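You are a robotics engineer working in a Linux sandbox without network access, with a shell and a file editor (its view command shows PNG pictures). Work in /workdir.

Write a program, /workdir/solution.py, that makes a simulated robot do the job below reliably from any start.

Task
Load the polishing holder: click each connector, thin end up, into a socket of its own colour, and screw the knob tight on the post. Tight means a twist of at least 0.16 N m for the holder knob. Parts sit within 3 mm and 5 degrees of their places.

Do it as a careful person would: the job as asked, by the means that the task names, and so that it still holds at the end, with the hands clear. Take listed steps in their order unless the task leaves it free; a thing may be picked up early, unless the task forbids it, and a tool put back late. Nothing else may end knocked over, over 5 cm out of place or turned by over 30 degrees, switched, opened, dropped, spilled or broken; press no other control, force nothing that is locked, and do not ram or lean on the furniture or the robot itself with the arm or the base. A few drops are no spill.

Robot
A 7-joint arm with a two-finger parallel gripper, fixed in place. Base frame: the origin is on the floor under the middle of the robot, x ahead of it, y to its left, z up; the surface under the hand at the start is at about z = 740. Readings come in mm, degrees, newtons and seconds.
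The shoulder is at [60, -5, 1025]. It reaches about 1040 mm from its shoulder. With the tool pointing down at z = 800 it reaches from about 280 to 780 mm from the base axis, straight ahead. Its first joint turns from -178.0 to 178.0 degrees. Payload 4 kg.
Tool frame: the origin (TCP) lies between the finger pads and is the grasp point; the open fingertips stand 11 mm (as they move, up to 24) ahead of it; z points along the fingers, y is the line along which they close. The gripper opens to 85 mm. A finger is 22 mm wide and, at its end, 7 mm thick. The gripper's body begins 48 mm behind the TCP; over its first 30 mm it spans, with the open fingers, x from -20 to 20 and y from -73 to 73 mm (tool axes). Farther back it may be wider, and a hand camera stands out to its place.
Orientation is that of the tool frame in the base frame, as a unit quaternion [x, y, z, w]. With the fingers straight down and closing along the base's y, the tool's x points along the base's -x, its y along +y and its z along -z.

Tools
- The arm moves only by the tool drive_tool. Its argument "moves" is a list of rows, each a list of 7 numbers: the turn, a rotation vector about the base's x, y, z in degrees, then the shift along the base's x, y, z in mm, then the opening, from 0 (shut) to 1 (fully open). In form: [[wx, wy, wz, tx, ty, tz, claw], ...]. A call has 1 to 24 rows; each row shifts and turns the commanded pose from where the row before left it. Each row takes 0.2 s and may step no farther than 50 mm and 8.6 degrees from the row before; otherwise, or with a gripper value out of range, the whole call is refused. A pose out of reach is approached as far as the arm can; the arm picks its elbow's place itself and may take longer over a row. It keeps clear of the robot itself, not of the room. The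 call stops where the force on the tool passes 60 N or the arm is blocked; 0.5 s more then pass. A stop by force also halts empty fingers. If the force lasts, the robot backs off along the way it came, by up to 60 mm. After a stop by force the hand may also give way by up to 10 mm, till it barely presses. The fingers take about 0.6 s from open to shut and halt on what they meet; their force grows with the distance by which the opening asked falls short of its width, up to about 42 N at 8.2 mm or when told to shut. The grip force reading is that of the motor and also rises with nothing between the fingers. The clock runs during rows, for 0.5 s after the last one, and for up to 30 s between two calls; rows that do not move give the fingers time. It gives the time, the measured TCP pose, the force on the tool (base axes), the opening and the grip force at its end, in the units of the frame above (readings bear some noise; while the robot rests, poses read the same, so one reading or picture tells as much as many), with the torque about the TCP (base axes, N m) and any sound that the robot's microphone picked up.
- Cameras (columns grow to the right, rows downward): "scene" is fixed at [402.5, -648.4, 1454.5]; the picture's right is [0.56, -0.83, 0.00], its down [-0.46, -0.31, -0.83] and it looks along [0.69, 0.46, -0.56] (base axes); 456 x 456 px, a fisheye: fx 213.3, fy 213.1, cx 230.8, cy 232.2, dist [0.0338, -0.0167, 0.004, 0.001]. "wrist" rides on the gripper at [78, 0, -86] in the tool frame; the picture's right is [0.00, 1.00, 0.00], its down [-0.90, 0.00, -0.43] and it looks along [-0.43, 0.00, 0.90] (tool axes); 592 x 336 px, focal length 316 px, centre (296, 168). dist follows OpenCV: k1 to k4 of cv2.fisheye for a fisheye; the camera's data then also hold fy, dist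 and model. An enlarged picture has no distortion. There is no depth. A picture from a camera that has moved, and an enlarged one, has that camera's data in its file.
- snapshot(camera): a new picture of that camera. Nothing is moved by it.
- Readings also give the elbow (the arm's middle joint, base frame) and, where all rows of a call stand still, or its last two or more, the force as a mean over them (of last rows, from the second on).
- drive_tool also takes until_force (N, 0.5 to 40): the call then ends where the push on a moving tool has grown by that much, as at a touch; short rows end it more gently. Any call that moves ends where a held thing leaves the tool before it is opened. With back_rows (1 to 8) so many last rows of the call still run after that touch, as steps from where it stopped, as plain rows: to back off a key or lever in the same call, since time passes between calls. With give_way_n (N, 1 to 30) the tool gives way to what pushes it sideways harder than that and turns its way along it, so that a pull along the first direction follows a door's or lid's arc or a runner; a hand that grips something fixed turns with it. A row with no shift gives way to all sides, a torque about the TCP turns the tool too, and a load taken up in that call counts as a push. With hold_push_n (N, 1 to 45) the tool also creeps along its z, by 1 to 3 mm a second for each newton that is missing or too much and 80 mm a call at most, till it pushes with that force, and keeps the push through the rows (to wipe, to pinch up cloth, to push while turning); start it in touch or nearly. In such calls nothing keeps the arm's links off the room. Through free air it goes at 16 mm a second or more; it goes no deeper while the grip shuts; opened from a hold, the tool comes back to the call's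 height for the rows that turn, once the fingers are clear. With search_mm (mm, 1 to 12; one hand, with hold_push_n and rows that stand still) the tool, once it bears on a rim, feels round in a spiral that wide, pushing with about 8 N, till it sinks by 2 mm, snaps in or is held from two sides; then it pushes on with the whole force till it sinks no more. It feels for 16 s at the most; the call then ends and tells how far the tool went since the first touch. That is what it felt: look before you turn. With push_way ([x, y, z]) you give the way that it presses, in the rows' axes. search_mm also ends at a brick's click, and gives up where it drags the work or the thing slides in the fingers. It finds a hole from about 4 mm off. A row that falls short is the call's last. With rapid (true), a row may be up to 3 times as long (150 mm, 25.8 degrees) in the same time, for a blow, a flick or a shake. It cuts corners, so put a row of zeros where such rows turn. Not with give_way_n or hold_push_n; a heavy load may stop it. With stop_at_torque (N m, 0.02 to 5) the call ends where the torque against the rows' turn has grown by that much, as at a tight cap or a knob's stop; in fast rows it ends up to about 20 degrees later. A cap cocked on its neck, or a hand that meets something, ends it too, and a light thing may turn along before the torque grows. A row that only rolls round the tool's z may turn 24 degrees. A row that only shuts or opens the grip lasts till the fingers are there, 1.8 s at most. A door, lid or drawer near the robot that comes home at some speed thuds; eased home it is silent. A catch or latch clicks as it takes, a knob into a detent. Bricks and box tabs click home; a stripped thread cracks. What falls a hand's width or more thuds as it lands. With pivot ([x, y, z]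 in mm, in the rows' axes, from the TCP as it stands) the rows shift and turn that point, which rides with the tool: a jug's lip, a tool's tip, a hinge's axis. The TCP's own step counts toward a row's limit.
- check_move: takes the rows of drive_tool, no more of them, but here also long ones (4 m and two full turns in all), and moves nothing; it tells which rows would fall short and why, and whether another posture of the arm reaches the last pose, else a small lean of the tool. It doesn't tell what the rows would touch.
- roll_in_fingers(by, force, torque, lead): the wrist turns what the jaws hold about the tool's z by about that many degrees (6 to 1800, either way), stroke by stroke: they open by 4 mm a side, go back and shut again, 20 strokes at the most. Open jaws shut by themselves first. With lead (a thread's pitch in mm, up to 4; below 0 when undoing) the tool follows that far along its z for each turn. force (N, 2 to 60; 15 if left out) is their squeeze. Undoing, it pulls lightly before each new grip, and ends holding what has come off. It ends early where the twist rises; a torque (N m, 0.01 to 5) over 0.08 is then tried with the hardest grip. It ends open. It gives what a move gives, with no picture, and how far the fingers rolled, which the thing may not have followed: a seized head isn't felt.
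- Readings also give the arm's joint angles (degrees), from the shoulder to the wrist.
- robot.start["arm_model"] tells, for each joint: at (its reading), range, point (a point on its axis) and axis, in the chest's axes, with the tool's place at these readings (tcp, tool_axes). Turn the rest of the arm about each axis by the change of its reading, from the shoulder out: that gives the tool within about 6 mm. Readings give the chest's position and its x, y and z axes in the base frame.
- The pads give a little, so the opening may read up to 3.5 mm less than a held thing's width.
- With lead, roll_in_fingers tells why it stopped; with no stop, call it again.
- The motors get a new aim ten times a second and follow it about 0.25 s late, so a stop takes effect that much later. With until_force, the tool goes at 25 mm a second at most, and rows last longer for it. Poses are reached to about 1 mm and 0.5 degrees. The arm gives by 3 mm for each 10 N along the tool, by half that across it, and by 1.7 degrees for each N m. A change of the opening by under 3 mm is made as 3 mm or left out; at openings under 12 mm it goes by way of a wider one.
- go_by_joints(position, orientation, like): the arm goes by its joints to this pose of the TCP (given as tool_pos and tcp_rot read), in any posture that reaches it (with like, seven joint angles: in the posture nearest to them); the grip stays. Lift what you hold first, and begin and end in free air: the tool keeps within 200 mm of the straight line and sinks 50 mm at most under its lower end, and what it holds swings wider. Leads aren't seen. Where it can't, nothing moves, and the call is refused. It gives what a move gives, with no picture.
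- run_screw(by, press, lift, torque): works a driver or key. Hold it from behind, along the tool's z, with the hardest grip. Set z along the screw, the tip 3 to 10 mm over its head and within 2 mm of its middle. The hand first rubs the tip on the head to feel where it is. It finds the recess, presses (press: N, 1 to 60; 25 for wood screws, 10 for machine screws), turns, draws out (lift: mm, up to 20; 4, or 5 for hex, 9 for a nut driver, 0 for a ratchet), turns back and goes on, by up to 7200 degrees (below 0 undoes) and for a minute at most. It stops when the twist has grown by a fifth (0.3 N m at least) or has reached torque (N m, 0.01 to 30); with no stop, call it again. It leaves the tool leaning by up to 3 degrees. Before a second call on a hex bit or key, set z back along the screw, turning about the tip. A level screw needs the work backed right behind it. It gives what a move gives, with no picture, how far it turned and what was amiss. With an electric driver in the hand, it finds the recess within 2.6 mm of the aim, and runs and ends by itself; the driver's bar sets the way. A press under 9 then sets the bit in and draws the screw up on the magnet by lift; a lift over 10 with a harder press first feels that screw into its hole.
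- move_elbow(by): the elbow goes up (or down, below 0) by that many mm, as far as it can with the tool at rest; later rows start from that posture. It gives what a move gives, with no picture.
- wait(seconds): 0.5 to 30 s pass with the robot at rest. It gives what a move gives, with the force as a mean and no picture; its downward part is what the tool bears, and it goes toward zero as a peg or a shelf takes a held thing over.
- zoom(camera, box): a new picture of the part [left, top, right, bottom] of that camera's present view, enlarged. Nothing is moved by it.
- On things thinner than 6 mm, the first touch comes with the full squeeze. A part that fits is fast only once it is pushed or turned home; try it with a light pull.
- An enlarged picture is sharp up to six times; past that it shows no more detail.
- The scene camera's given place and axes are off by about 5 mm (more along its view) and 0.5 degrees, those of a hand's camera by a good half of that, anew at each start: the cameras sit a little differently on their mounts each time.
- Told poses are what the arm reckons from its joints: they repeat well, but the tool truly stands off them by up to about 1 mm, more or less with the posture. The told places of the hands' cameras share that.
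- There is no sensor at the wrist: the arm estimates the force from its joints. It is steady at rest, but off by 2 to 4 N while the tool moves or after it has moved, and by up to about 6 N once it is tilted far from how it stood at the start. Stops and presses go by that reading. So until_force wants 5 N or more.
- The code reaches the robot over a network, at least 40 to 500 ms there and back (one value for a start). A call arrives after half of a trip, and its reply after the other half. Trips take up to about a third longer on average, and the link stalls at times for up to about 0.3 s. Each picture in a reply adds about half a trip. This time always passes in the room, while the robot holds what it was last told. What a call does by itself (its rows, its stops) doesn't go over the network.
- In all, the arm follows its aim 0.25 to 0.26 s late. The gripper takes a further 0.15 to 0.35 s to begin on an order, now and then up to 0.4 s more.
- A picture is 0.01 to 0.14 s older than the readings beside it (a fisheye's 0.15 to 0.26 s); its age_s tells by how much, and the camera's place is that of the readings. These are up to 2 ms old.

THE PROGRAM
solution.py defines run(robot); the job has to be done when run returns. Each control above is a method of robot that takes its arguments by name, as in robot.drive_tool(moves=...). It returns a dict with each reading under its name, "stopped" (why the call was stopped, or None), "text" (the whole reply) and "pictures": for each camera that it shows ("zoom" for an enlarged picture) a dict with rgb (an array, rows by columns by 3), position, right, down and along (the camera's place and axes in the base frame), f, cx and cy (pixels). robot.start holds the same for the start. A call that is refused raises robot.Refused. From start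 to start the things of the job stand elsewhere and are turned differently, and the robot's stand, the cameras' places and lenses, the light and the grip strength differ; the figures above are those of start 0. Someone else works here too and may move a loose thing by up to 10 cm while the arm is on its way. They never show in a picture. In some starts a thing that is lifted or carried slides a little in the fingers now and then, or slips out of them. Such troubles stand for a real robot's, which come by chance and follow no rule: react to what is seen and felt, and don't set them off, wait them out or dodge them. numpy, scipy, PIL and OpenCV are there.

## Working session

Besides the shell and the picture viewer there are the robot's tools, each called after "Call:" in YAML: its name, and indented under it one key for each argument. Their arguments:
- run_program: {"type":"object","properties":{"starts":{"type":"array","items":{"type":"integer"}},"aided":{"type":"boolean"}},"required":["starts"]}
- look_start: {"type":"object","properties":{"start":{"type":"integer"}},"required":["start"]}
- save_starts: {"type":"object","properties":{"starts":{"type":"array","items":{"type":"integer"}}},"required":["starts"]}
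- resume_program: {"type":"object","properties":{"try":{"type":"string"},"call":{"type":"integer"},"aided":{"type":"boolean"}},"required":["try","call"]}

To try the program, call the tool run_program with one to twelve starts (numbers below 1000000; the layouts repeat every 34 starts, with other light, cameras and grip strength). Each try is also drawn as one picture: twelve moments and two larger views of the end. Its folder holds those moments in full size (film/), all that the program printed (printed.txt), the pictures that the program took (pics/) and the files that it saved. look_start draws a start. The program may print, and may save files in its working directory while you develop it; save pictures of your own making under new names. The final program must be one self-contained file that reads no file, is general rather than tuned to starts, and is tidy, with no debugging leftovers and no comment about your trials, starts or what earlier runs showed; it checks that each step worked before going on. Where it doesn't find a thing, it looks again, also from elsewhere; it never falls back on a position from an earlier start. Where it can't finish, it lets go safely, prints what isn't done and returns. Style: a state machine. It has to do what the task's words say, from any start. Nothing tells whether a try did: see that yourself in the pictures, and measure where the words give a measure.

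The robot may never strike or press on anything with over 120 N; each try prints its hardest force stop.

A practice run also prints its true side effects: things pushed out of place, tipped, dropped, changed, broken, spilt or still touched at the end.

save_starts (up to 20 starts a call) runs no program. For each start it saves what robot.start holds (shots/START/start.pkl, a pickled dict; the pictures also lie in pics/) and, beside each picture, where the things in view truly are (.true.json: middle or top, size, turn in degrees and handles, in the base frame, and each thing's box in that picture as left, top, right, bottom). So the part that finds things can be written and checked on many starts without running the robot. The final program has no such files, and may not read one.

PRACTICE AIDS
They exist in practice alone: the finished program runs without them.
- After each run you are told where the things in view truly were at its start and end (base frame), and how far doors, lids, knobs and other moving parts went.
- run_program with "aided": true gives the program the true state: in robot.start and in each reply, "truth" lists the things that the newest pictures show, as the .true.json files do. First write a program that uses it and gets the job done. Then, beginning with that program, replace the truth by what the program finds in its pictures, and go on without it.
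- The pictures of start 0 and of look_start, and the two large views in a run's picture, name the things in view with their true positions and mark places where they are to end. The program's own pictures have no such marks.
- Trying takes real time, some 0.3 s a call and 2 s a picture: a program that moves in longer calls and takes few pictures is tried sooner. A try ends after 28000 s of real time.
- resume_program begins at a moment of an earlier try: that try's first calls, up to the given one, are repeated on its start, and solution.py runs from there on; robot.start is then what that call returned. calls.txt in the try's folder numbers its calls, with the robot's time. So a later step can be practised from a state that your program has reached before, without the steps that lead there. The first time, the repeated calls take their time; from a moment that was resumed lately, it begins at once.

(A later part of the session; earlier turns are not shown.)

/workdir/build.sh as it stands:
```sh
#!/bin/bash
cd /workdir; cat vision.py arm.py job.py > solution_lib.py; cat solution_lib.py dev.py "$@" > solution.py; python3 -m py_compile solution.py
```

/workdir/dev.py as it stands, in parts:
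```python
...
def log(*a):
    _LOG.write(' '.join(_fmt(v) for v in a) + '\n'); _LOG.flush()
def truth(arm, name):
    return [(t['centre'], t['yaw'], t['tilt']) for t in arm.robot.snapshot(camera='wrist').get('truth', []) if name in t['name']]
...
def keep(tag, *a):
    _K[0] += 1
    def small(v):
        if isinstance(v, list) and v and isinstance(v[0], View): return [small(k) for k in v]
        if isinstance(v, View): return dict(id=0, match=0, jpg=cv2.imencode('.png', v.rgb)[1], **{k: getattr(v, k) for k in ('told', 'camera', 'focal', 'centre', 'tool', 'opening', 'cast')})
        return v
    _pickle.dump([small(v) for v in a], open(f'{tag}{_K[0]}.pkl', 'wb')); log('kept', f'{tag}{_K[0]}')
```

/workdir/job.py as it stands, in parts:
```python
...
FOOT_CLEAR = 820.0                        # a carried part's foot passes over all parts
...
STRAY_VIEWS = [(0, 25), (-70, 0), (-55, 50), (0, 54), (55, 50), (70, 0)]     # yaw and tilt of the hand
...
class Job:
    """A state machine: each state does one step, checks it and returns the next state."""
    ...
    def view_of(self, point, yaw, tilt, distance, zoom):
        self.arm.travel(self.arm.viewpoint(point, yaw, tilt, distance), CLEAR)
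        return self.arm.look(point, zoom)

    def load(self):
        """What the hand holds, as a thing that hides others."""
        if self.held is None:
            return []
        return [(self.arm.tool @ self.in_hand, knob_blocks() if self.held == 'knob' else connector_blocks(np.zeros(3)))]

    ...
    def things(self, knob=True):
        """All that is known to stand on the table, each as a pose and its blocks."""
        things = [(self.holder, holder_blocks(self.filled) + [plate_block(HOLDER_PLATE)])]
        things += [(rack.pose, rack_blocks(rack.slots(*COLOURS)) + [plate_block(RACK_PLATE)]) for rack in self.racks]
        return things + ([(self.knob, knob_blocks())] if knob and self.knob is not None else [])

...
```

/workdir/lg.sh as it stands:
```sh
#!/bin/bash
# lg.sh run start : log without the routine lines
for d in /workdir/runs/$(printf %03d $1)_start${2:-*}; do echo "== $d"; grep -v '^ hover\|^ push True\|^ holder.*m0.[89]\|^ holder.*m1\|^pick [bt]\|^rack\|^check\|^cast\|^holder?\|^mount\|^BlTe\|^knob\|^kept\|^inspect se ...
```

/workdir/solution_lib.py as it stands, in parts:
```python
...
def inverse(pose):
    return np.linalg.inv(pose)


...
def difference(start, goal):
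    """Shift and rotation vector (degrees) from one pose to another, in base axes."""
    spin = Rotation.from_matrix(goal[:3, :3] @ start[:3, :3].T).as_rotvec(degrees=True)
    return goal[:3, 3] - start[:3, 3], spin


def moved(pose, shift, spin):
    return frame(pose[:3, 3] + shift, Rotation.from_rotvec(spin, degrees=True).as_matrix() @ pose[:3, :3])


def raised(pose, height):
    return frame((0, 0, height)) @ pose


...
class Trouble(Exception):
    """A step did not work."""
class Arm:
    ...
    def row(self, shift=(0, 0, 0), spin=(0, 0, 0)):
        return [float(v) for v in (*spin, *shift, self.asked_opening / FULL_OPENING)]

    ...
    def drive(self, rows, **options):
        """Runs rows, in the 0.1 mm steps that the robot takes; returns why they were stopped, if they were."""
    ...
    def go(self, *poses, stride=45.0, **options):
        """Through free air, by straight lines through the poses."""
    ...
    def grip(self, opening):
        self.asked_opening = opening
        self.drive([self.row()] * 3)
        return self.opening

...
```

Call:
run_program:
  starts: [15,16,17,18,19,20,21,23,24,25]
  aided: true

```text
start 15: the program ran to its end; ended at 686 s after 408 calls; force stops 0; side effects: none; picture: runs/018_start15/film.png
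truly, at the start (base frame, mm): polishing holder middle [683.0, 163.0, 772.0], turned -88.0 degrees; blue connector middle [612.0, 358.0, 772.0], turned -97.0 degrees; beige connector middle [524.0, 124.0, 772.0], turned -117.0 degrees; blue connector middle [495.0, 67.0, 772.0], turned -117.0 degrees; teal connector middle [609.0, 326.0, 772.0], turned -97.0 degrees; blue connector middle [465.0, 10.0, 772.0], turned -117.0 degrees; beige connector middle [620.0, 422.0, 772.0], turned -97.0 degrees; teal connector middle [509.0, 95.0, 772.0], turned -117.0 degrees; blue connector middle [616.0, 390.0, 772.0], turned -97.0 degrees; beige connector middle [480.0, 38.0, 772.0], turned -117.0 degrees; teal connector middle [538.0, 152.0, 772.0], turned -117.0 degrees; holder knob middle [698.0, 1.0, 754.0], turned 10.0 degrees; connector rack middle [502.0, 81.0, 748.0], turned -117.0 degrees
truly, at the end (base frame, mm): polishing holder middle [683.0, 163.0, 772.0], turned -88.0 degrees; blue connector middle [731.0, 164.0, 783.0], turned -88.0 degrees; beige connector middle [640.0, 185.0, 783.0], turned -88.0 degrees; teal connector middle [708.0, 122.0, 783.0], turned -87.0 degrees; blue connector middle [635.0, 161.0, 783.0], turned -88.0 degrees; beige connector middle [705.0, 205.0, 783.0], turned -86.0 degrees; teal connector middle [723.0, 188.0, 783.0], turned -88.0 degrees; blue connector middle [684.0, 115.0, 783.0], turned -87.0 degrees; beige connector middle [725.0, 140.0, 784.0], turned -88.0 degrees; teal connector middle [657.0, 203.0, 783.0], turned -87.0 degrees; blue connector middle [681.0, 211.0, 783.0], turned -88.0 degrees; beige connector middle [660.0, 120.0, 783.0], turned -88.0 degrees; teal connector middle [642.0, 137.0, 783.0], turned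 -87.0 degrees; holder knob middle [683.0, 163.0, 808.0], turned 83.0 degrees; leaflet middle [903.0, 250.0, 873.0], turned -79.0 degrees; connector rack middle [500.0, 80.0, 748.0], turned -117.0 degrees
Done: all connectors are clicked in and the knob is tight.

start 16: the program ran to its end; ended at 713 s after 424 calls; force stops 0; side effects: none; picture: runs/018_start16/film.png
truly, at the start (base frame, mm): polishing holder middle [713.0, 55.0, 772.0], turned -81.0 degrees; blue connector middle [598.0, 206.0, 772.0], turned -115.0 degrees; beige connector middle [601.0, -91.0, 772.0], turned -85.0 degrees; teal connector middle [652.0, 322.0, 772.0], turned -115.0 degrees; beige connector middle [639.0, 293.0, 772.0], turned -115.0 degrees; teal connector middle [584.0, 178.0, 772.0], turned -115.0 degrees; beige connector middle [625.0, 264.0, 772.0], turned -115.0 degrees; teal connector middle [604.0, -123.0, 772.0], turned -85.0 degrees; blue connector middle [611.0, 235.0, 772.0], turned -115.0 degrees; teal connector middle [598.0, -59.0, 772.0], turned -85.0 degrees; holder knob middle [763.0, -101.0, 754.0], turned -107.0 degrees; connector rack middle [618.0, 250.0, 748.0], turned -115.0 degrees
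truly, at the end (base frame, mm): polishing holder middle [713.0, 55.0, 772.0], turned -81.0 degrees; blue connector middle [720.0, 7.0, 783.0], turned -81.0 degrees; beige connector middle [730.0, 99.0, 783.0], turned -81.0 degrees; teal connector middle [676.0, 24.0, 783.0], turned -82.0 degrees; blue connector middle [706.0, 102.0, 783.0], turned -81.0 degrees; beige connector middle [668.0, 72.0, 783.0], turned -81.0 degrees; teal connector middle [683.0, 92.0, 783.0], turned -82.0 degrees; blue connector middle [760.0, 62.0, 783.0], turned -81.0 degrees; beige connector middle [696.0, 10.0, 783.0], turned -81.0 degrees; teal connector middle [750.0, 85.0, 783.0], turned -81.0 degrees; blue connector middle [666.0, 47.0, 783.0], turned -81.0 degrees; beige connector middle [758.0, 37.0, 783.0], turned -81.0 degrees; teal connector middle [743.0, 17.0, 783.0], turned -81.0 degrees; holder knob middle [713.0, 55.0, 808.0], turned -36.0 degrees; leaflet middle [933.0, -30.0, 873.0], turned -85.0 degrees; connector rack middle [616.0, 248.0, 748.0], turned -115.0 degrees
Done: all connectors are clicked in and the knob is tight.

start 17: the program ran to its end; ended at 1183 s after 590 calls; force stops 0; side effects: none; picture: runs/018_start17/film.png
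truly, at the start (base frame, mm): polishing holder middle [663.0, 110.0, 772.0], turned -97.0 degrees; blue connector middle [667.0, 252.0, 772.0], turned -82.0 degrees; beige connector middle [524.0, 57.0, 772.0], turned -88.0 degrees; blue connector middle [526.0, -7.0, 772.0], turned -88.0 degrees; teal connector middle [671.0, 220.0, 772.0], turned -82.0 degrees; blue connector middle [528.0, -71.0, 772.0], turned -88.0 degrees; beige connector middle [658.0, 315.0, 772.0], turned -82.0 degrees; teal connector middle [525.0, 25.0, 772.0], turned -88.0 degrees; blue connector middle [662.0, 283.0, 772.0], turned -82.0 degrees; beige connector middle [527.0, -39.0, 772.0], turned -88.0 degrees; teal connector middle [523.0, 89.0, 772.0], turned -88.0 degrees; holder knob middle [669.0, -76.0, 754.0], turned 36.0 degrees; connector rack middle [526.0, 9.0, 748.0], turned -88.0 degrees
truly, at the end (base frame, mm): polishing holder middle [663.0, 110.0, 772.0], turned -97.0 degrees; blue connector middle [711.0, 104.0, 783.0], turned -97.0 degrees; beige connector middle [625.0, 139.0, 783.0], turned -97.0 degrees; teal connector middle [682.0, 65.0, 782.0], turned -97.0 degrees; blue connector middle [615.0, 116.0, 783.0], turned -97.0 degrees; beige connector middle [692.0, 148.0, 783.0], turned -98.0 degrees; teal connector middle [707.0, 128.0, 783.0], turned -97.0 degrees; blue connector middle [657.0, 62.0, 783.0], turned -97.0 degrees; beige connector middle [701.0, 81.0, 783.0], turned -97.0 degrees; teal connector middle [644.0, 154.0, 783.0], turned -97.0 degrees; blue connector middle [669.0, 157.0, 783.0], turned -98.0 degrees; beige connector middle [634.0, 71.0, 783.0], turned -98.0 degrees; teal connector middle [619.0, 91.0, 783.0], turned -98.0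 degrees; holder knob middle [663.0, 110.0, 808.0], turned 111.0 degrees; leaflet middle [874.0, 104.0, 873.0], turned -94.0 degrees; connector rack middle [524.0, 10.0, 748.0], turned -88.0 degrees
carry_connector: stopped in row 10: the held thing left the tool; the commanded pose is now the measured one
fetch_stray: the fingers did not get the stray connector
Done: all connectors are clicked in and the knob is tight.

start 18: the program ran to its end; ended at 732 s after 386 calls; force stops 0; side effects: none; picture: runs/018_start18/film.png
truly, at the start (base frame, mm): polishing holder middle [648.0, 151.0, 772.0], turned -83.0 degrees; blue connector middle [679.0, 309.0, 772.0], turned -92.0 degrees; beige connector middle [623.0, -7.0, 772.0], turned -102.0 degrees; teal connector middle [683.0, 437.0, 772.0], turned -92.0 degrees; blue connector middle [610.0, -70.0, 772.0], turned -102.0 degrees; beige connector middle [682.0, 405.0, 772.0], turned -92.0 degrees; teal connector middle [678.0, 277.0, 772.0], turned -92.0 degrees; blue connector middle [597.0, -133.0, 772.0], turned -102.0 degrees; beige connector middle [681.0, 373.0, 772.0], turned -92.0 degrees; teal connector middle [617.0, -39.0, 772.0], turned -102.0 degrees; blue connector middle [680.0, 341.0, 772.0], turned -92.0 degrees; beige connector middle [604.0, -102.0, 772.0], turned -102.0 degrees; teal connector middle [630.0, 24.0, 772.0], turned -102.0 degrees; holder knob middle [727.0, 38.0, 754.0], turned -57.0 degrees; connector rack middle [613.0, -55.0, 748.0], turned -102.0 degrees; connector rack middle [681.0, 357.0, 748.0], turned -92.0 degrees
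truly, at the end (base frame, mm): polishing holder middle [647.0, 151.0, 772.0], turned -83.0 degrees; blue connector middle [654.0, 104.0, 783.0], turned -83.0 degrees; beige connector middle [666.0, 196.0, 783.0], turned -83.0 degrees; teal connector middle [609.0, 122.0, 783.0], turned -82.0 degrees; blue connector middle [641.0, 199.0, 783.0], turned -83.0 degrees; beige connector middle [603.0, 170.0, 783.0], turned -83.0 degrees; teal connector middle [618.0, 189.0, 783.0], turned -83.0 degrees; blue connector middle [695.0, 157.0, 783.0], turned -84.0 degrees; beige connector middle [629.0, 107.0, 783.0], turned -83.0 degrees; teal connector middle [686.0, 180.0, 782.0], turned -82.0 degrees; blue connector middle [600.0, 145.0, 783.0], turned -83.0 degrees; beige connector middle [692.0, 133.0, 783.0], turned -83.0 degrees; teal connector middle [677.0, 113.0, 783.0], turned -83.0 degrees; holder knob middle [647.0, 151.0, 808.0], turned 13.0 degrees; connector rack middle [678.0, 356.0, 748.0], turned -92.0 degrees; leaflet middle [903.0, 236.0, 873.0], turned -100.0 degrees
Done: all connectors are clicked in and the knob is tight.

start 19: the program ran to its end; ended at 1388 s after 639 calls; force stops 0; side effects: none; picture: runs/018_start19/film.png
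truly, at the start (base frame, mm): polishing holder middle [575.0, -5.0, 772.0], turned -88.0 degrees; beige connector middle [595.0, -180.0, 772.0], turned -100.0 degrees; blue connector middle [583.0, -243.0, 772.0], turned -100.0 degrees; teal connector middle [548.0, 123.0, 772.0], turned -106.0 degrees; blue connector middle [572.0, -306.0, 772.0], turned -100.0 degrees; teal connector middle [589.0, -211.0, 772.0], turned -100.0 degrees; beige connector middle [578.0, -274.0, 772.0], turned -100.0 degrees; teal connector middle [600.0, -148.0, 772.0], turned -100.0 degrees; holder knob middle [711.0, -88.0, 754.0], turned -59.0 degrees; connector rack middle [586.0, -227.0, 748.0], turned -100.0 degrees; rubber strip middle [520.0, -515.0, 744.0], turned -88.0 degrees; brass ring bar middle [575.0, -520.0, 744.0], turned -94.0 degrees; clamp bar middle [630.0, -520.0, 744.0], turned -87.0 degrees; leaflet middle [877.0, -79.0, 873.0], turned -96.0 degrees
truly, at the end (base frame, mm): polishing holder middle [576.0, -5.0, 772.0], turned -88.0 degrees; blue connector middle [623.0, -4.0, 783.0], turned -89.0 degrees; beige connector middle [533.0, 18.0, 783.0], turned -88.0 degrees; teal connector middle [601.0, -46.0, 783.0], turned -89.0 degrees; blue connector middle [528.0, -7.0, 783.0], turned -89.0 degrees; beige connector middle [598.0, 37.0, 783.0], turned -88.0 degrees; teal connector middle [616.0, 20.0, 783.0], turned -88.0 degrees; blue connector middle [577.0, -53.0, 783.0], turned 92.0 degrees; beige connector middle [618.0, -28.0, 783.0], turned -88.0 degrees; teal connector middle [550.0, 36.0, 783.0], turned 92.0 degrees; blue connector middle [574.0, 43.0, 783.0], turned -88.0 degrees; beige connector middle [553.0, -48.0, 783.0], turned -88.0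 degrees; teal connector middle [535.0, -30.0, 783.0], turned -88.0 degrees; holder knob middle [576.0, -5.0, 808.0], turned 8.0 degrees; connector rack middle [568.0, 200.0, 748.0], turned -106.0 degrees; connector rack middle [584.0, -226.0, 748.0], turned -100.0 degrees
carry_connector: stopped in row 9: the held thing left the tool; the commanded pose is now the measured one
carry_connector: stopped in row 9: the held thing left the tool; the commanded pose is now the measured one
Done: all connectors are clicked in and the knob is tight.

start 20: the program ran to its end; ended at 689 s after 371 calls; force stops 0; side effects: none; picture: runs/018_start20/film.png
truly, at the start (base frame, mm): polishing holder middle [567.0, 119.0, 772.0], turned -91.0 degrees; blue connector middle [568.0, 260.0, 772.0], turned -87.0 degrees; beige connector middle [535.0, -81.0, 772.0], turned -107.0 degrees; teal connector middle [562.0, 388.0, 772.0], turned -87.0 degrees; beige connector middle [564.0, 356.0, 772.0], turned -87.0 degrees; teal connector middle [570.0, 228.0, 772.0], turned -87.0 degrees; blue connector middle [498.0, -203.0, 772.0], turned -107.0 degrees; beige connector middle [565.0, 324.0, 772.0], turned -87.0 degrees; teal connector middle [526.0, -111.0, 772.0], turned -107.0 degrees; blue connector middle [567.0, 292.0, 772.0], turned -87.0 degrees; teal connector middle [544.0, -50.0, 772.0], turned -107.0 degrees; holder knob middle [612.0, -112.0, 754.0], turned -21.0 degrees; connector rack middle [566.0, 308.0, 748.0], turned -87.0 degrees
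truly, at the end (base frame, mm): polishing holder middle [567.0, 119.0, 772.0], turned -91.0 degrees; blue connector middle [615.0, 118.0, 783.0], turned -92.0 degrees; beige connector middle [526.0, 144.0, 783.0], turned -91.0 degrees; teal connector middle [590.0, 77.0, 783.0], turned -91.0 degrees; blue connector middle [519.0, 120.0, 783.0], turned -91.0 degrees; beige connector middle [592.0, 160.0, 783.0], turned -91.0 degrees; teal connector middle [609.0, 142.0, 783.0], turned -91.0 degrees; blue connector middle [566.0, 71.0, 783.0], turned -91.0 degrees; beige connector middle [608.0, 94.0, 783.0], turned -91.0 degrees; teal connector middle [544.0, 161.0, 783.0], turned -91.0 degrees; blue connector middle [568.0, 167.0, 783.0], turned -91.0 degrees; beige connector middle [542.0, 78.0, 783.0], turned -92.0 degrees; teal connector middle [525.0, 95.0, 783.0], turned -91.0 degrees; holder knob middle [567.0, 119.0, 808.0], turned 61.0 degrees; leaflet middle [795.0, 99.0, 873.0], turned -91.0 degrees; connector rack middle [563.0, 307.0, 748.0], turned -87.0 degrees
Done: all connectors are clicked in and the knob is tight.

start 21: the program ran to its end; ended at 714 s after 381 calls; force stops 0; side effects: none; picture: runs/018_start21/film.png
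truly, at the start (base frame, mm): polishing holder middle [562.0, 110.0, 772.0], turned -93.0 degrees; blue connector middle [546.0, 248.0, 772.0], turned -92.0 degrees; beige connector middle [512.0, -52.0, 772.0], turned -112.0 degrees; teal connector middle [549.0, 376.0, 772.0], turned -92.0 degrees; blue connector middle [488.0, -112.0, 772.0], turned -112.0 degrees; beige connector middle [548.0, 344.0, 772.0], turned -92.0 degrees; teal connector middle [545.0, 216.0, 772.0], turned -92.0 degrees; blue connector middle [465.0, -171.0, 772.0], turned -112.0 degrees; beige connector middle [548.0, 312.0, 772.0], turned -92.0 degrees; teal connector middle [500.0, -82.0, 772.0], turned -112.0 degrees; blue connector middle [547.0, 280.0, 772.0], turned -92.0 degrees; beige connector middle [477.0, -141.0, 772.0], turned -112.0 degrees; teal connector middle [524.0, -22.0, 772.0], turned -112.0 degrees; holder knob middle [672.0, 24.0, 754.0], turned -81.0 degrees; connector rack middle [547.0, 296.0, 748.0], turned -92.0 degrees; connector rack middle [494.0, -97.0, 748.0], turned -112.0 degrees
truly, at the end (base frame, mm): polishing holder middle [486.0, 94.0, 772.0], turned -91.0 degrees; blue connector middle [534.0, 93.0, 783.0], turned -90.0 degrees; beige connector middle [445.0, 118.0, 783.0], turned -91.0 degrees; teal connector middle [509.0, 52.0, 783.0], turned -91.0 degrees; blue connector middle [438.0, 94.0, 783.0], turned -91.0 degrees; beige connector middle [510.0, 135.0, 783.0], turned -91.0 degrees; teal connector middle [528.0, 117.0, 783.0], turned -91.0 degrees; blue connector middle [485.0, 46.0, 783.0], turned -90.0 degrees; beige connector middle [527.0, 69.0, 783.0], turned -91.0 degrees; teal connector middle [462.0, 136.0, 783.0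], turned -91.0 degrees; blue connector middle [486.0, 142.0, 783.0], turned -91.0 degrees; beige connector middle [461.0, 52.0, 783.0], turned -91.0 degrees; teal connector middle [444.0, 70.0, 783.0], turned -91.0 degrees; holder knob middle [486.0, 94.0, 808.0], turned -13.0 degrees; connector rack middle [492.0, -96.0, 748.0], turned -112.0 degrees; connector rack middle [545.0, 294.0, 748.0], turned -91.0 degrees
study_holder: the holder is not where it was
Done: all connectors are clicked in and the knob is tight.

start 23: the program ran to its end; ended at 712 s after 396 calls; force stops 0; side effects: none; picture: runs/018_start23/film.png
truly, at the start (base frame, mm): polishing holder middle [722.0, 69.0, 772.0], turned -88.0 degrees; blue connector middle [733.0, 268.0, 772.0], turned -63.0 degrees; beige connector middle [556.0, -47.0, 772.0], turned -68.0 degrees; blue connector middle [579.0, -106.0, 772.0], turned -68.0 degrees; teal connector middle [747.0, 239.0, 772.0], turned -63.0 degrees; blue connector middle [603.0, -166.0, 772.0], turned -68.0 degrees; beige connector middle [704.0, 325.0, 772.0], turned -63.0 degrees; teal connector middle [567.0, -77.0, 772.0], turned -68.0 degrees; blue connector middle [718.0, 296.0, 772.0], turned -63.0 degrees; beige connector middle [591.0, -136.0, 772.0], turned -68.0 degrees; teal connector middle [544.0, -17.0, 772.0], turned -68.0 degrees; holder knob middle [767.0, -55.0, 754.0], turned -62.0 degrees; connector rack middle [573.0, -92.0, 748.0], turned -68.0 degrees
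truly, at the end (base frame, mm): polishing holder middle [722.0, 69.0, 772.0], turned -88.0 degrees; blue connector middle [723.0, 21.0, 783.0], turned -88.0 degrees; beige connector middle [744.0, 111.0, 783.0], turned -88.0 degrees; teal connector middle [681.0, 44.0, 783.0], turned -88.0 degrees; blue connector middle [720.0, 117.0, 783.0], turned -88.0 degrees; beige connector middle [679.0, 92.0, 783.0], turned -89.0 degrees; teal connector middle [696.0, 110.0, 783.0], turned -88.0 degrees; blue connector middle [770.0, 71.0, 783.0], turned -88.0 degrees; beige connector middle [699.0, 27.0, 783.0], turned -88.0 degrees; teal connector middle [763.0, 94.0, 783.0], turned -88.0 degrees; blue connector middle [674.0, 68.0, 783.0], turned -89.0 degrees; beige connector middle [764.0, 46.0, 783.0], turned -88.0 degrees; teal connector middle [747.0, 28.0, 783.0], turned -88.0 degrees; holder knob middle [722.0, 69.0, 808.0], turned 7.0 degrees; connector rack middle [571.0, -91.0, 748.0], turned -68.0 degrees; leaflet middle [1000.0, 51.0, 873.0], turned -86.0 degrees
Done: all connectors are clicked in and the knob is tight.

start 24: the program ran to its end; ended at 806 s after 401 calls; force stops 0; side effects: none; picture: runs/018_start24/film.png
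truly, at the start (base frame, mm): polishing holder middle [652.0, 66.0, 772.0], turned -83.0 degrees; blue connector middle [527.0, 197.0, 772.0], turned -75.0 degrees; beige connector middle [453.0, 21.0, 772.0], turned -74.0 degrees; blue connector middle [471.0, -40.0, 772.0], turned -74.0 degrees; beige connector middle [503.0, 290.0, 772.0], turned -75.0 degrees; teal connector middle [535.0, 166.0, 772.0], turned -75.0 degrees; blue connector middle [489.0, -101.0, 772.0], turned -74.0 degrees; beige connector middle [511.0, 259.0, 772.0], turned -75.0 degrees; teal connector middle [462.0, -9.0, 772.0], turned -74.0 degrees; blue connector middle [519.0, 228.0, 772.0], turned -75.0 degrees; beige connector middle [480.0, -71.0, 772.0], turned -74.0 degrees; teal connector middle [444.0, 52.0, 772.0], turned -74.0 degrees; holder knob middle [577.0, -133.0, 754.0], turned -149.0 degrees; connector rack middle [467.0, -25.0, 748.0], turned -74.0 degrees; connector rack middle [515.0, 243.0, 748.0], turned -75.0 degrees; leaflet middle [896.0, 52.0, 873.0], turned -97.0 degrees
truly, at the end (base frame, mm): polishing holder middle [652.0, 66.0, 772.0], turned -83.0 degrees; blue connector middle [658.0, 19.0, 783.0], turned -83.0 degrees; beige connector middle [671.0, 111.0, 783.0], turned -83.0 degrees; teal connector middle [614.0, 37.0, 783.0], turned -83.0 degrees; blue connector middle [646.0, 114.0, 783.0], turned -83.0 degrees; beige connector middle [608.0, 85.0, 783.0], turned -83.0 degrees; teal connector middle [623.0, 105.0, 783.0], turned -83.0 degrees; blue connector middle [700.0, 72.0, 783.0], turned -83.0 degrees; beige connector middle [633.0, 22.0, 783.0], turned -83.0 degrees; teal connector middle [690.0, 95.0, 783.0], turned -83.0 degrees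; blue connector middle [604.0, 61.0, 783.0], turned -83.0 degrees; beige connector middle [696.0, 48.0, 783.0], turned -83.0 degrees; teal connector middle [681.0, 28.0, 783.0], turned -83.0 degrees; holder knob middle [652.0, 66.0, 808.0], turned -70.0 degrees; leaflet middle [896.0, 52.0, 873.0], turned -97.0 degrees; connector rack middle [465.0, -25.0, 748.0], turned -74.0 degrees
Done: all connectors are clicked in and the knob is tight.

start 25: the program ran to its end; ended at 653 s after 378 calls; force stops 0; side effects: none; picture: runs/018_start25/film.png
truly, at the start (base frame, mm): polishing holder middle [623.0, -48.0, 772.0], turned -89.0 degrees; blue connector middle [650.0, 159.0, 772.0], turned -94.0 degrees; beige connector middle [626.0, -238.0, 772.0], turned -70.0 degrees; teal connector middle [659.0, 286.0, 772.0], turned -94.0 degrees; blue connector middle [648.0, -298.0, 772.0], turned -70.0 degrees; beige connector middle [657.0, 254.0, 772.0], turned -94.0 degrees; teal connector middle [648.0, 127.0, 772.0], turned -94.0 degrees; beige connector middle [655.0, 222.0, 772.0], turned -94.0 degrees; teal connector middle [637.0, -268.0, 772.0], turned -70.0 degrees; blue connector middle [652.0, 191.0, 772.0], turned -94.0 degrees; beige connector middle [659.0, -328.0, 772.0], turned -70.0 degrees; teal connector middle [615.0, -208.0, 772.0], turned -70.0 degrees; holder knob middle [737.0, -231.0, 754.0], turned 33.0 degrees; connector rack middle [653.0, 207.0, 748.0], turned -94.0 degrees
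truly, at the end (base frame, mm): polishing holder middle [623.0, -48.0, 772.0], turned -89.0 degrees; blue connector middle [671.0, -47.0, 783.0], turned -90.0 degrees; beige connector middle [581.0, -24.0, 783.0], turned -90.0 degrees; teal connector middle [647.0, -89.0, 784.0], turned -90.0 degrees; blue connector middle [575.0, -48.0, 783.0], turned -90.0 degrees; beige connector middle [646.0, -6.0, 782.0], turned -90.0 degrees; teal connector middle [664.0, -23.0, 783.0], turned -89.0 degrees; blue connector middle [623.0, -96.0, 783.0], turned -89.0 degrees; beige connector middle [664.0, -71.0, 783.0], turned -89.0 degrees; teal connector middle [598.0, -7.0, 783.0], turned -90.0 degrees; blue connector middle [622.0, 0.0, 783.0], turned -90.0 degrees; beige connector middle [599.0, -90.0, 783.0], turned -89.0 degrees; teal connector middle [581.0, -73.0, 783.0], turned -89.0 degrees; holder knob middle [623.0, -48.0, 808.0], turned 107.0 degrees; leaflet middle [878.0, 54.0, 873.0], turned -92.0 degrees; connector rack middle [640.0, -282.0, 748.0], turned -70.0 degrees
Done: all connectors are clicked in and the knob is tight.
```

```bash
cd /workdir && ./lg.sh 18 '*' 150 | grep -v '^ stroke 21\|^ set\|^ held knob'
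```

```text
== /workdir/runs/018_start15
 tighten [0.2  0.17 0.15 0.22 0.12 0.15 0.14 0.09 0.11 0.19 0.19 0.33 0.32 0.26 0.25 0.19 0.39 0.25 0.23 0.25 0.27 0.38 0.37 0.46] 0.5375 [([683.0, 16
END 12 True 686.0
== /workdir/runs/018_start16
 tighten [0.29 0.26 0.32 0.42 0.47] 0.2674999999999999 [([713.0, 55.0, 772.0], -81.0, 0), ([713.0, 55.0, 808.0], -36.0, 0)]
 tighten [0.31 0.25 0.19 0.45] 0.31499999999999995 [([713.0, 55.0, 772.0], -81.0, 0), ([713.0, 55.0, 808.0], -36.0, 0)]
END 12 True 712.5
== /workdir/runs/018_start17
TROUBLE carry_connector stopped in row 10: the held thing left the tool; the commanded pose is now the measured one 103.8 [703, 127, 858] [10, 49, -5,
strays? [701.1  238.34 752.  ]
stray fit [0.89 0.89 0.89 0.89 0.36 0.44 0.34 0.34]
carved 6 (array([699.67, 220.79, 748.36]), array([ 0.01,  1.  , -0.09])) true [ 0.2   1.72 -2.07] tilt 90
bed (470.0 380.0 740.0 y90.0)
grasp 19.037980045468338 (699.7 223.8 770.6 y-90.3) [ 0.  0. -1.] (18, np.float64(-0.4574434456975496))
 down None 1.961618925870539
TROUBLE fetch_stray the fingers did not get the stray connector 210.6 [699, 223, 771] [8, 70, -37, 44, 36, 73, 55] 0.0
strays? [700.2  241.13 752.  ]
stray fit [0.84 0.84 0.84 0.84 0.42 0.42 0.39 0.39]
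carved 6 (array([699.64, 220.52, 749.16]), array([ 0.01,  0.99, -0.11])) true [ 0.23  2.02 -2.46] tilt 90
grasp 10.104909046823561 (699.8 253.3 768.2 y-90.3) [ 0.  0. -1.] (13, np.float64(1.3280731126133105))
 down None -0.6230128478324559
 laid False 6.285527947734415 4.880205518212733 8.8
strays? [470.14 401.92 752.  ]
stray fit [0.81 0.81 0.77 0.77 0.39 0.43 0.38 0.43]
carved 6 (array([469.45, 380.64, 747.78]), array([ 0.01,  1.  , -0.1 ])) true [-0.58  1.88 -1.38] tilt 90
 raising 9.2 [ 0.12 -0.22  0.17] [36, 78, -57, 45, 64, 100, 14]
 standing [-0.08 -0.25 -0.52] [-32, 106, -79, 107, 78, 24, 33]
strays? [469.24 380.86 752.  ]
stray fit [0.76 0.76 0.76 0.76 0.43 0.39 0.3  0.41]
carved 6 (array([469.74, 379.89, 740.1 ]), array([-0.01,  0.  ,  1.  ])) true [-0.5   1.05  0.3 ] tilt 0
pick standing (469.5 379.9 740.0 y89.7) [#49 (469.4 380.3 740.0 y88.4) m0.95 n105]
 stroke 177 stopped in row 8: the torque grew by the amount asked; the commanded pose is now the measured one
 tighten [-0.07  0.03 -0.03 -0.   -0.1  -0.12 -0.27 -0.24 -0.23 -0.34 -0.39 -0.39 -0.38 -0.29 -0.32 -0.26 -0.15 -0.1  -0.1  -0.07 -0.07 -0.17 -0.14 -0
 tighten [0.26 0.24 0.29 0.29 0.3  0.38 0.34 0.31 0.37 0.34 0.47] 0.24999999999999997 [([663.0, 110.0, 772.0], -97.0, 0), ([663.0, 110.0, 808.0], 111.
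 tighten [0.3  0.38 0.34 0.35 0.53] 0.48499999999999993 [([663.0, 110.0, 772.0], -97.0, 0), ([663.0, 110.0, 808.0], 111.0, 0)]
END 12 True 1182.9
== /workdir/runs/018_start18
 tighten [0.25 0.29 0.46] 0.33499999999999996 [([647.0, 151.0, 772.0], -83.0, 0), ([647.0, 151.0, 808.0], 13.0, 0)]
END 12 True 732.1
== /workdir/runs/018_start19
 gauge -7.707764103076215
bed (410.0 -300.0 740.0 y-90.0)
 laid False -25.0 -1.5610843629724513 6.5
strays? [ 410.16 -322.51  752.  ]
stray fit [0.92 0.92 0.92 0.92 0.43 0.43 0.43 0.43]
carved 6 (array([ 409.92, -302.47,  746.43]), array([ 0.  , -1.  , -0.07])) true [ 0.06  0.02 -0.83] tilt 90
 raising 8.9 [0.06 0.16 0.33] [-64, 58, -21, 76, 2, 66, -42]
 standing [ 0.29 -0.37  0.04] [39, 82, 55, 122, 43, 9, -149]
strays? [ 410.21 -302.84  752.  ]
stray fit [0.88 0.88 0.89 0.89 0.46 0.44 0.47 0.36]
carved 6 (array([ 410.43, -302.02,  740.07]), array([-0.  , -0.01,  1.  ])) true [-0.31 -0.68  0.34] tilt 0
pick standing (410.3 -302.3 740.0 y-90.0) [#197 (410.4 -302.6 740.0 y-90.7) m0.99 n109]
TROUBLE carry_connector stopped in row 9: the held thing left the tool; the commanded pose is now the measured one 444.1 [485, -186, 859] [-47, 35, -3
strays? [ 460.89 -228.52  752.  ]
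stray fit [0.71 0.71 0.72 0.71 0.44 0.44 0.39 0.43]
carved 6 (array([ 462.44, -227.  ,  740.25]), array([-0.01,  0.  ,  1.  ])) true [-0.24 -0.02  0.15] tilt 0
bed (430.0 180.0 740.0 y75.0)
grasp 1.7695897877696667 (462.5 -227.0 764.9 y175.6) [ 0.  0. -1.] (18, np.float64(83.29700406083492))
 down None 0.35923298880868515
 laid True -25.0 0.15817068122419187 10.8
strays? [433.14 206.88 752.  ]
stray fit [0.45 0.44 0.42 0.41 0.97 0.97 0.98 0.96]
carved 6 (array([430.26, 185.23, 745.53]), array([ 0.13,  0.99, -0.02])) true [-0.46 -0.61 -0.99] tilt 90
 raising 7.2 [ 0.31 -0.07 -0.1 ] [15, 60, -46, 90, 53, 78, 1]
 standing [ 0.24 -0.3   0.32] [-65, 103, -73, 119, 60, 30, 57]
strays? [429.5 185.7 752. ]
stray fit [0.77 0.77 0.76 0.77 0.37 0.36 0.34 0.48]
carved 6 (array([430.75, 185.29, 739.85]), array([-0., -0.,  1.])) true [-0.73 -0.23  0.55] tilt 0
pick standing (430.7 185.2 740.2 y-7.5) [#211 (430.7 185.2 740.2 y-7.5) m0.87 n96]
TROUBLE carry_connector stopped in row 9: the held thing left the tool; the commanded pose is now the measured one 694.8 [550, 4, 858] [-31, 41, -50, 
strays? [ 568.61 -113.32  752.  ]
stray fit [0.53 0.46 0.32 0.53 0.98 0.98 0.98 0.29]
carved 6 (array([568.3 , -93.09, 745.75]), array([-0.02, -1.  , -0.03])) true [ 0.23 -0.33 -1.11] tilt 90
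bed (430.0 180.0 740.0 y75.0)
grasp 2.637557699862416 (568.0 -108.1 764.8 y88.8) [ 0.  0. -1.] (18, np.float64(7.026542375618247))
 down None -0.0098649170859062
 laid False 1.416590511314261 2.4022593257457174 7.2
strays? [436.42 200.26 752.  ]
stray fit [0.96 0.96 0.96 0.96 0.45 0.47 0.47 0.46]
carved 6 (array([430.75, 179.31, 746.13]), array([ 0.25,  0.97, -0.03])) true [-0.01 -0.09 -1.35] tilt 90
 raising 7.7 [-0.02 -0.49  0.25] [6, 72, -66, 87, 65, 93, -10]
 standing [0.21 0.42 0.15] [-70, 107, -73, 125, 80, 27, 37]
strays? [430.19 178.86 752.  ]
stray fit [0.7  0.71 0.7  0.7  0.41 0.41 0.43 0.41]
carved 6 (array([431.2 , 179.51, 739.95]), array([-0.01, -0.01,  1.  ])) true [-0.93 -0.33  0.45] tilt 0
pick standing (431.0 179.4 740.1 y-14.7) [#228 (430.8 179.2 740.1 y-13.9) m0.95 n104]
 tighten [0.27 0.33 0.26 0.36 0.26 0.23 0.19 0.28 0.29 0.35 0.58] 0.5025000000000001 [([576.0, -5.0, 772.0], -88.0, 0), ([576.0, -5.0, 808.0], 8.0, 0)
END 12 True 1388.1
== /workdir/runs/018_start20
 tighten [0.28 0.63] 0.62 [([567.0, 119.0, 772.0], -91.0, 0), ([567.0, 119.0, 808.0], 61.0, 0)]
END 12 True 688.9
== /workdir/runs/018_start21
TROUBLE study_holder the holder is not where it was 19.6 [542, 109, 878] [19, 25, 4, 112, 9, 22, -23] 85.2
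 tighten [0.28 0.3  0.29 0.27 0.47] 0.4775 [([486.0, 94.0, 772.0], -91.0, 0), ([486.0, 94.0, 808.0], -13.0, 0)]
END 12 True 713.8
== /workdir/runs/018_start23
 tighten [0.22 0.29 0.18 0.11 0.1  0.22 0.35 0.62] 0.6525 [([722.0, 69.0, 772.0], -88.0, 0), ([722.0, 69.0, 808.0], 7.0, 0)]
END 12 True 712.3
== /workdir/runs/018_start24
 tighten [0.2  0.2  0.22 0.17 0.21 0.42 0.36 0.35 0.33 0.39 0.42 0.53] 0.395 [([652.0, 66.0, 772.0], -83.0, 0), ([652.0, 66.0, 808.0], -70.0, 0)]
END 12 True 805.5
== /workdir/runs/018_start25
 tighten [0.34 0.42 0.45] 0.38 [([623.0, -48.0, 772.0], -89.0, 0), ([623.0, -48.0, 808.0], 107.0, 0)]
END 12 True 653.3
```

```bash
cd /workdir
grep -n -B6 -A4 'gauge' runs/018_start19/log.txt | cut -c1-200; grep -h '^ hover' runs/018_start{17,19}/log.txt | cut -c1-140; grep -h 'held knob\|^ set' runs/018*/log.txt | cut -c1-140
```

```text
33- push True 1.6@7.7 3.9@6.8 8.3@6.0 9.8@4.6 13.8@4.1 18.4@3.5 14.8@-1.0 [ 3.64 -0.56 14.75]
34-pick blue 9 [#37 (586.5 -227.2 748.0 y-9.9) m0.84 n81] [-44, 46, -20, 82, 16, 45, 10] BlBeBlTeBeTe
35- holder [#38 (575.9 -5.3 758.2 y1.7) m0.98 n182]
36- hover 88 [4.77 0.07 0.05] [-0.32 -4.3  -0.03] 0.87 8.9 37.5 true [-6.49  0.38 -7.74] tilt 9
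37- holder [#117 (575.8 -5.2 758.0 y1.8) m0.98 n210]
38- hover 156 [-0.57  0.05 -0.04] [-0.02 -2.78  0.  ] 0.84 8.9 38.0 true [-5.3   0.46 -7.88] tilt 5
39: gauge -7.707764103076215
40- hover 196 [0.31 0.11 0.  ] [ 0.27 -2.25  0.01] 0.98 8.9 38.0 true [-1.05 -0.17 -0.57] tilt 3
41-bed (410.0 -300.0 740.0 y-90.0)
42- laid False -25.0 -1.5610843629724513 6.5
43-strays? [ 410.16 -322.51  752.  ]
 hover 21 [ 0.1  -0.49  0.  ] [ 1.07 -0.13  0.  ] 0.98 9.2 35.6 true [-0.66  1.29 -0.33] tilt 1
 hover 51 [-0.08 -0.4  -0.  ] [-0.42  0.12  0.  ] 0.98 9.2 36.0 true [-0.03  1.25 -0.48] tilt 1
 hover 54 [ 0.11 -0.64 -0.  ] [ 1.22 -0.12  0.  ] 0.99 9.2 35.8 true [ 0.25  1.48 -0.13] tilt 2
 hover 57 [0.41 0.56 0.  ] [-0.37  0.18 -0.  ] 1.0 8.8 35.7 true [0.14 0.96 0.61] tilt 1
 hover 60 [-0.02 -0.32  0.  ] [ 1.33 -0.19  0.  ] 0.99 9.2 35.6 true [-0.06  1.4   0.49] tilt 2
 hover 63 [ 0.05 -0.42  0.  ] [ 1.3  -0.21  0.  ] 1.0 9.2 35.6 true [-0.05  1.11 -0.11] tilt 2
 hover 66 [ 0.26 -0.25  0.  ] [ 0.93 -0.22  0.  ] 0.98 9.2 35.8 true [-0.29  1.42  0.09] tilt 1
 hover 69 [-0.12  0.21  0.  ] [ 0.95 -0.18 -0.  ] 0.98 9.2 35.6 true [-0.17  1.06 -0.19] tilt 1
 hover 72 [0.11 0.4  0.  ] [ 0.92 -0.18 -0.  ] 0.96 8.8 35.7 true [-0.21  1.26 -0.29] tilt 1
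 hover 75 [ 0.35  0.42 -0.  ] [ 0.27 -0.08 -0.  ] 0.98 8.8 35.5 true [-0.55  1.32 -0.19] tilt 0
 hover 78 [-0.1   0.45  0.  ] [-0.81  0.17 -0.  ] 0.99 9.2 35.1 true [-0.18  0.8   0.01] tilt 1
 hover 81 [ 0.03  0.19 -0.  ] [ 0.81 -0.03  0.  ] 0.99 9.2 35.7 true [-0.81  1.1   0.19] tilt 1
 hover 21 [ 0.09  0.62 -0.  ] [-1.12  0.13  0.  ] 0.99 9.1 37.9 true [-0.96  0.24 -0.3 ] tilt 2
 hover 24 [-0.19  0.08  0.  ] [ 0.7   0.22 -0.  ] 0.99 8.9 37.8 true [-0.73  0.51  0.48] tilt 1
 hover 27 [ 0.    0.43 -0.  ] [-0.63  0.12 -0.  ] 0.99 9.1 37.5 true [-0.79 -0.08  0.27] tilt 1
 hover 30 [ 0.16  0.19 -0.  ] [-0.5   0.32 -0.  ] 0.99 8.9 37.3 true [-1.   -0.2   0.07] tilt 1
 hover 33 [0.19 0.38 0.  ] [-1.07  0.09 -0.  ] 0.99 9.1 37.5 true [-0.9  -0.23  0.07] tilt 1
 hover 36 [ 0.68 -0.14  0.  ] [-0.61  0.11 -0.  ] 0.99 9.1 37.6 true [-0.76  0.37 -0.23] tilt 1
 hover 88 [4.77 0.07 0.05] [-0.32 -4.3  -0.03] 0.87 8.9 37.5 true [-6.49  0.38 -7.74] tilt 9
 hover 156 [-0.57  0.05 -0.04] [-0.02 -2.78  0.  ] 0.84 8.9 38.0 true [-5.3   0.46 -7.88] tilt 5
 hover 196 [0.31 0.11 0.  ] [ 0.27 -2.25  0.01] 0.98 8.9 38.0 true [-1.05 -0.17 -0.57] tilt 3
 hover 213 [ 0.07 -0.01 -0.  ] [ 0.81  0.18 -0.  ] 0.98 9.1 38.0 true [-0.7  -0.   -0.06] tilt 1
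 hover 230 [ 0.36 -0.14 -0.  ] [-0.33  0.12  0.  ] 0.99 8.9 37.9 true [-0.73 -0.34  0.14] tilt 0
 hover 233 [-0.17  0.31  0.  ] [-0.77  0.05 -0.  ] 0.99 9.1 37.7 true [-0.19 -0.09  0.24] tilt 1
 hover 236 [ 0.18 -0.07  0.  ] [-0.64  0.03 -0.  ] 0.98 8.9 37.9 true [-0.21 -0.18 -0.16] tilt 1
 hover 239 [ 0.44 -0.02  0.  ] [-1.09  0.02 -0.  ] 0.99 9.1 37.3 true [-0.3  -0.4   0.54] tilt 1
 hover 242 [ 0.5  -0.06 -0.  ] [-0.83  0.11  0.  ] 0.99 9.1 37.7 true [-0.72  0.23  0.15] tilt 1
 held knob 59 [ 0.11  0.55  0.   -0.   -0.    5.81] 0.8732394366197183 true [1.22 0.86 0.66] tilt 0
 set [-0.19 -0.27 -3.62]
 held knob 59 [-0.8  -0.25  0.    0.    0.   16.56] 0.7323943661971831 true [-1.17 -0.07 -0.41] tilt 1
 set [ 0.47  0.28 -3.44]
 held knob 86 [-0.11  0.16  0.   -0.   -0.    7.02] 0.8918918918918919 true [1.53 0.08 0.6 ] tilt 0
 set [ 0.01 -0.1  -3.39]
 held knob 59 [ 0.57  0.08  0.    0.   -0.   -4.11] 0.9178082191780822 true [-0.04 -0.01 -0.44] tilt 0
 set [-0.49 -0.3  -3.16]
 held knob 247 [ 0.13 -0.13  0.   -0.   -0.    4.38] 0.7567567567567568 true [-0.43  0.27  0.08] tilt 0
 set [ 0.05 -0.13 -3.87]
 held knob 59 [  1.08   0.43   0.     0.     0.   -15.2 ] 0.7183098591549296 true [ 0.46 -0.44 -0.09] tilt 1
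 set [-1.23 -0.49 -3.6 ]
 held knob 62 [ 0.23  0.31  0.   -0.   -0.    2.16] 0.8472222222222222 true [ 0.37  0.05 -0.45] tilt 0
 set [-0.25 -0.57 -3.21]
 held knob 136 [-0.26  0.48  0.   -0.   -0.   -1.37] 0.9577464788732394 true [ 0.17 -0.26 -0.04] tilt 0
 set [ 0.25 -0.6  -3.12]
 held knob 60 [-0.01  0.77  0.   -0.    0.    9.34] 0.9583333333333334 true [ 0.46 -0.05  0.57] tilt 0
 set [ 0.26 -0.58 -3.18]
 held knob 59 [ -0.44  -0.44   0.     0.    -0.   -11.68] 0.875 true [-1.87 -0.62  0.03] tilt 0
 set [ 0.21  0.54 -3.37]
```

```bash
cd /workdir && grep -n 'snapshot' runs/018_start20/calls.txt | head -20; tail -3 runs/018_start20/calls.txt | cut -c1-200; grep -n 'zoom' runs/018_start20/calls.txt | tail -8 | cut -c1-120; python3 -c "
import pickle; s=pickle.load(open('shots/20/start.pkl','rb')); print(s['arm_model']['point'][1], s['chest position'], s.keys())"
```

```text
3:3 9.5 s snapshot
5:5 12.1 s snapshot
16:16 34.1 s snapshot
24:24 50.6 s snapshot
369:369 685.8 s snapshot
369 685.8 s snapshot
370 687.4 s drive_tool
371 688.9 s drive_tool
237:237 393.3 s zoom
240:240 398.0 s zoom
250:250 412.6 s zoom
252:252 415.2 s zoom
254:254 419.2 s zoom
256:256 422.9 s zoom
260:260 430.3 s zoom
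261:261 430.6 s zoom
[63.8, -3.8, 0.0] [0.2, -0.1, 1024.8] dict_keys(['stopped', 'text', 'clock', 'tool_pos', 'tcp_rot', 'ft_force', 'wrist_torque', 'grip_width', 'gripper_force', 'joint angles', 'elbow', 'chest position', 'chest axes', 'pictures', 'arm_model'])
```

```bash
cd /workdir && cat > resume.py <<'E'
# practice only: begin with all connectors in
_run = run
class _R:
    def __init__(s, r):
        s.r = r; s.start = dict(r.snapshot(camera='wrist')); s.start.update({'arm_model': {'point': [0, [63.8, -3.8, 0]]}, 'chest position': [0, 0, 1025]})
    def __getattr__(s, k): return getattr(s.r, k)
_ji = Job.__init__
def _j(self, robot): _ji(self, robot); self.filled = set(range(12))
Job.__init__ = _j
def run(robot): _run(_R(robot))
E
cat > dropknob.py <<'E'
# practice only: lets go of the knob on the way
KDROPS = [0.8]
_carry = Job.carry
def _c(self, place):
    if self.held == 'knob' and KDROPS:
        f = KDROPS.pop(0); a = self.arm
        goal = raised(place, FOOT_CLEAR - place[2, 3]) @ inverse(self.in_hand); up = raised(a.aim, goal[2, 3] - a.aim[2, 3])
        sh, sp = difference(up, goal)
        a.go(up, moved(up, f * sh, f * sp)); a.drive([a.row()[:6] + [0.55]] * 3); a.drive([a.row()[:6] + [0.55]] * 4); a.go(raised(a.aim, 30)); log('DROPPED', truth(a, 'knob'))
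        if LOOK_ONLY:
            a.grip(85); self.held = None; place = np.array(truth(a, 'knob')[0][0]); bearing = np.degrees(np.arctan2(place[1], place[0]))
            views = [self.view_of(place, bearing + yaw, tilt, 260, 2.2) for yaw, tilt in STRAY_VIEWS]
            keep('carve', views, 'knob', place, self.things(knob=False), a.robot.truth)
            raise SystemExit
        raise Trouble('dropped')
    _carry(self, place)
Job.carry = _c
LOOK_ONLY = True
E
./build.sh resume.py dropknob.py
```

```text
(no output)
```

Call:
resume_program:
  try: "runs/018_start20"
  call: 252
  aided: true

```text
start 20: the program crashed; ended at 416 s after 1 calls; force stops 0; side effects: none; picture: runs/019_start20/film.png
truly, at the start (base frame, mm): polishing holder middle [567.0, 119.0, 772.0], turned -91.0 degrees; blue connector middle [568.0, 260.0, 772.0], turned -87.0 degrees; beige connector middle [535.0, -81.0, 772.0], turned -107.0 degrees; teal connector middle [562.0, 388.0, 772.0], turned -87.0 degrees; beige connector middle [564.0, 356.0, 772.0], turned -87.0 degrees; teal connector middle [570.0, 228.0, 772.0], turned -87.0 degrees; blue connector middle [498.0, -203.0, 772.0], turned -107.0 degrees; beige connector middle [565.0, 324.0, 772.0], turned -87.0 degrees; teal connector middle [526.0, -111.0, 772.0], turned -107.0 degrees; blue connector middle [567.0, 292.0, 772.0], turned -87.0 degrees; teal connector middle [544.0, -50.0, 772.0], turned -107.0 degrees; holder knob middle [612.0, -112.0, 754.0], turned -21.0 degrees; connector rack middle [566.0, 308.0, 748.0], turned -87.0 degrees
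truly, at the end (base frame, mm): polishing holder middle [567.0, 119.0, 772.0], turned -91.0 degrees; blue connector middle [615.0, 119.0, 783.0], turned -92.0 degrees; beige connector middle [526.0, 145.0, 783.0], turned -91.0 degrees; teal connector middle [590.0, 77.0, 783.0], turned -91.0 degrees; blue connector middle [519.0, 120.0, 783.0], turned -91.0 degrees; beige connector middle [591.0, 160.0, 783.0], turned -91.0 degrees; teal connector middle [609.0, 142.0, 783.0], turned -91.0 degrees; blue connector middle [566.0, 71.0, 783.0], turned -91.0 degrees; beige connector middle [608.0, 94.0, 783.0], turned -91.0 degrees; teal connector middle [543.0, 161.0, 783.0], turned -91.0 degrees; blue connector middle [568.0, 167.0, 783.0], turned -91.0 degrees; beige connector middle [542.0, 78.0, 783.0], turned -91.0 degrees; teal connector middle [525.0, 94.0, 783.0], turned -91.0 degrees; holder knob middle [612.0, -112.0, 754.0], turned -21.0 degrees; leaflet middle [795.0, 99.0, 873.0], turned -91.0 degrees; connector rack middle [563.0, 307.0, 748.0], turned -87.0 degrees
Traceback (most recent call last):
  File "solution.py", line 1578, in run
    def run(robot): _run(_R(robot))
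                    ~~~~^^^^^^^^^^^
  File "solution.py", line 1510, in run
    job = Job(robot)
  File "solution.py", line 1576, in _j
    def _j(self, robot): _ji(self, robot); self.filled = set(range(12))
                         ~~~^^^^^^^^^^^^^
  File "solution.py", line 878, in __init__
    self.arm = Arm(robot)
               ~~~^^^^^^^
  File "solution.py", line 1554, in _ai
    def _ai(self, robot): _arm_init(self, _Spy(robot))
                          ~~~~~~~~~^^^^^^^^^^^^^^^^^^^
  File "solution.py", line 694, in __init__
    self.aim = self.tool
               ^^^^^^^^^
  File "solution.py", line 703, in tool
    return frame(self.reading['tool_pos'], Rotation.from_quat(self.reading['tcp_rot']).as_matrix())
                 ~~~~~~~~~~~~^^^^^^^^^^^^
KeyError: 'tool_pos'
```

```bash
cd /workdir && ./lg.sh 19; ls runs | tail -2
```

```text
== /workdir/runs/019_start20
018_start25
019_start20
```

```bash
cd /workdir && sed -i "s/s.start = dict(r.snapshot(camera='wrist'));/s.start = dict(r.wait(seconds=0.5)); s.start['pictures'] = r.snapshot(camera='wrist')['pictures'];/" resume.py && sed -i 's/raise SystemExit/self.troubles = 99; raise Trouble("stop")/' dropknob.py && ./build.sh resume.py dropknob.py
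```

```text
(no output)
```

Call:
resume_program:
  try: "runs/018_start20"
  call: 252
  aided: true

```text
start 20: the program ran to its end; ended at 513 s after 56 calls; force stops 0; side effects: none; picture: runs/020_start20/film.png
truly, at the start (base frame, mm): polishing holder middle [567.0, 119.0, 772.0], turned -91.0 degrees; blue connector middle [568.0, 260.0, 772.0], turned -87.0 degrees; beige connector middle [535.0, -81.0, 772.0], turned -107.0 degrees; teal connector middle [562.0, 388.0, 772.0], turned -87.0 degrees; beige connector middle [564.0, 356.0, 772.0], turned -87.0 degrees; teal connector middle [570.0, 228.0, 772.0], turned -87.0 degrees; blue connector middle [498.0, -203.0, 772.0], turned -107.0 degrees; beige connector middle [565.0, 324.0, 772.0], turned -87.0 degrees; teal connector middle [526.0, -111.0, 772.0], turned -107.0 degrees; blue connector middle [567.0, 292.0, 772.0], turned -87.0 degrees; teal connector middle [544.0, -50.0, 772.0], turned -107.0 degrees; holder knob middle [612.0, -112.0, 754.0], turned -21.0 degrees; connector rack middle [566.0, 308.0, 748.0], turned -87.0 degrees
truly, at the end (base frame, mm): polishing holder middle [567.0, 119.0, 772.0], turned -91.0 degrees; blue connector middle [615.0, 119.0, 783.0], turned -92.0 degrees; beige connector middle [526.0, 145.0, 783.0], turned -91.0 degrees; teal connector middle [590.0, 77.0, 783.0], turned -91.0 degrees; blue connector middle [519.0, 120.0, 783.0], turned -91.0 degrees; beige connector middle [591.0, 160.0, 783.0], turned -91.0 degrees; teal connector middle [609.0, 142.0, 783.0], turned -91.0 degrees; blue connector middle [566.0, 71.0, 783.0], turned -91.0 degrees; beige connector middle [608.0, 94.0, 783.0], turned -91.0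 degrees; teal connector middle [543.0, 161.0, 783.0], turned -91.0 degrees; blue connector middle [568.0, 167.0, 783.0], turned -91.0 degrees; beige connector middle [542.0, 78.0, 783.0], turned -91.0 degrees; teal connector middle [525.0, 94.0, 783.0], turned -91.0 degrees; holder knob middle [579.0, 74.0, 808.0], turned 40.0 degrees; leaflet middle [795.0, 99.0, 873.0], turned -91.0 degrees; connector rack middle [563.0, 307.0, 748.0], turned -87.0 degrees
set_knob: stop
Not done: the knob is not screwed tight.
```

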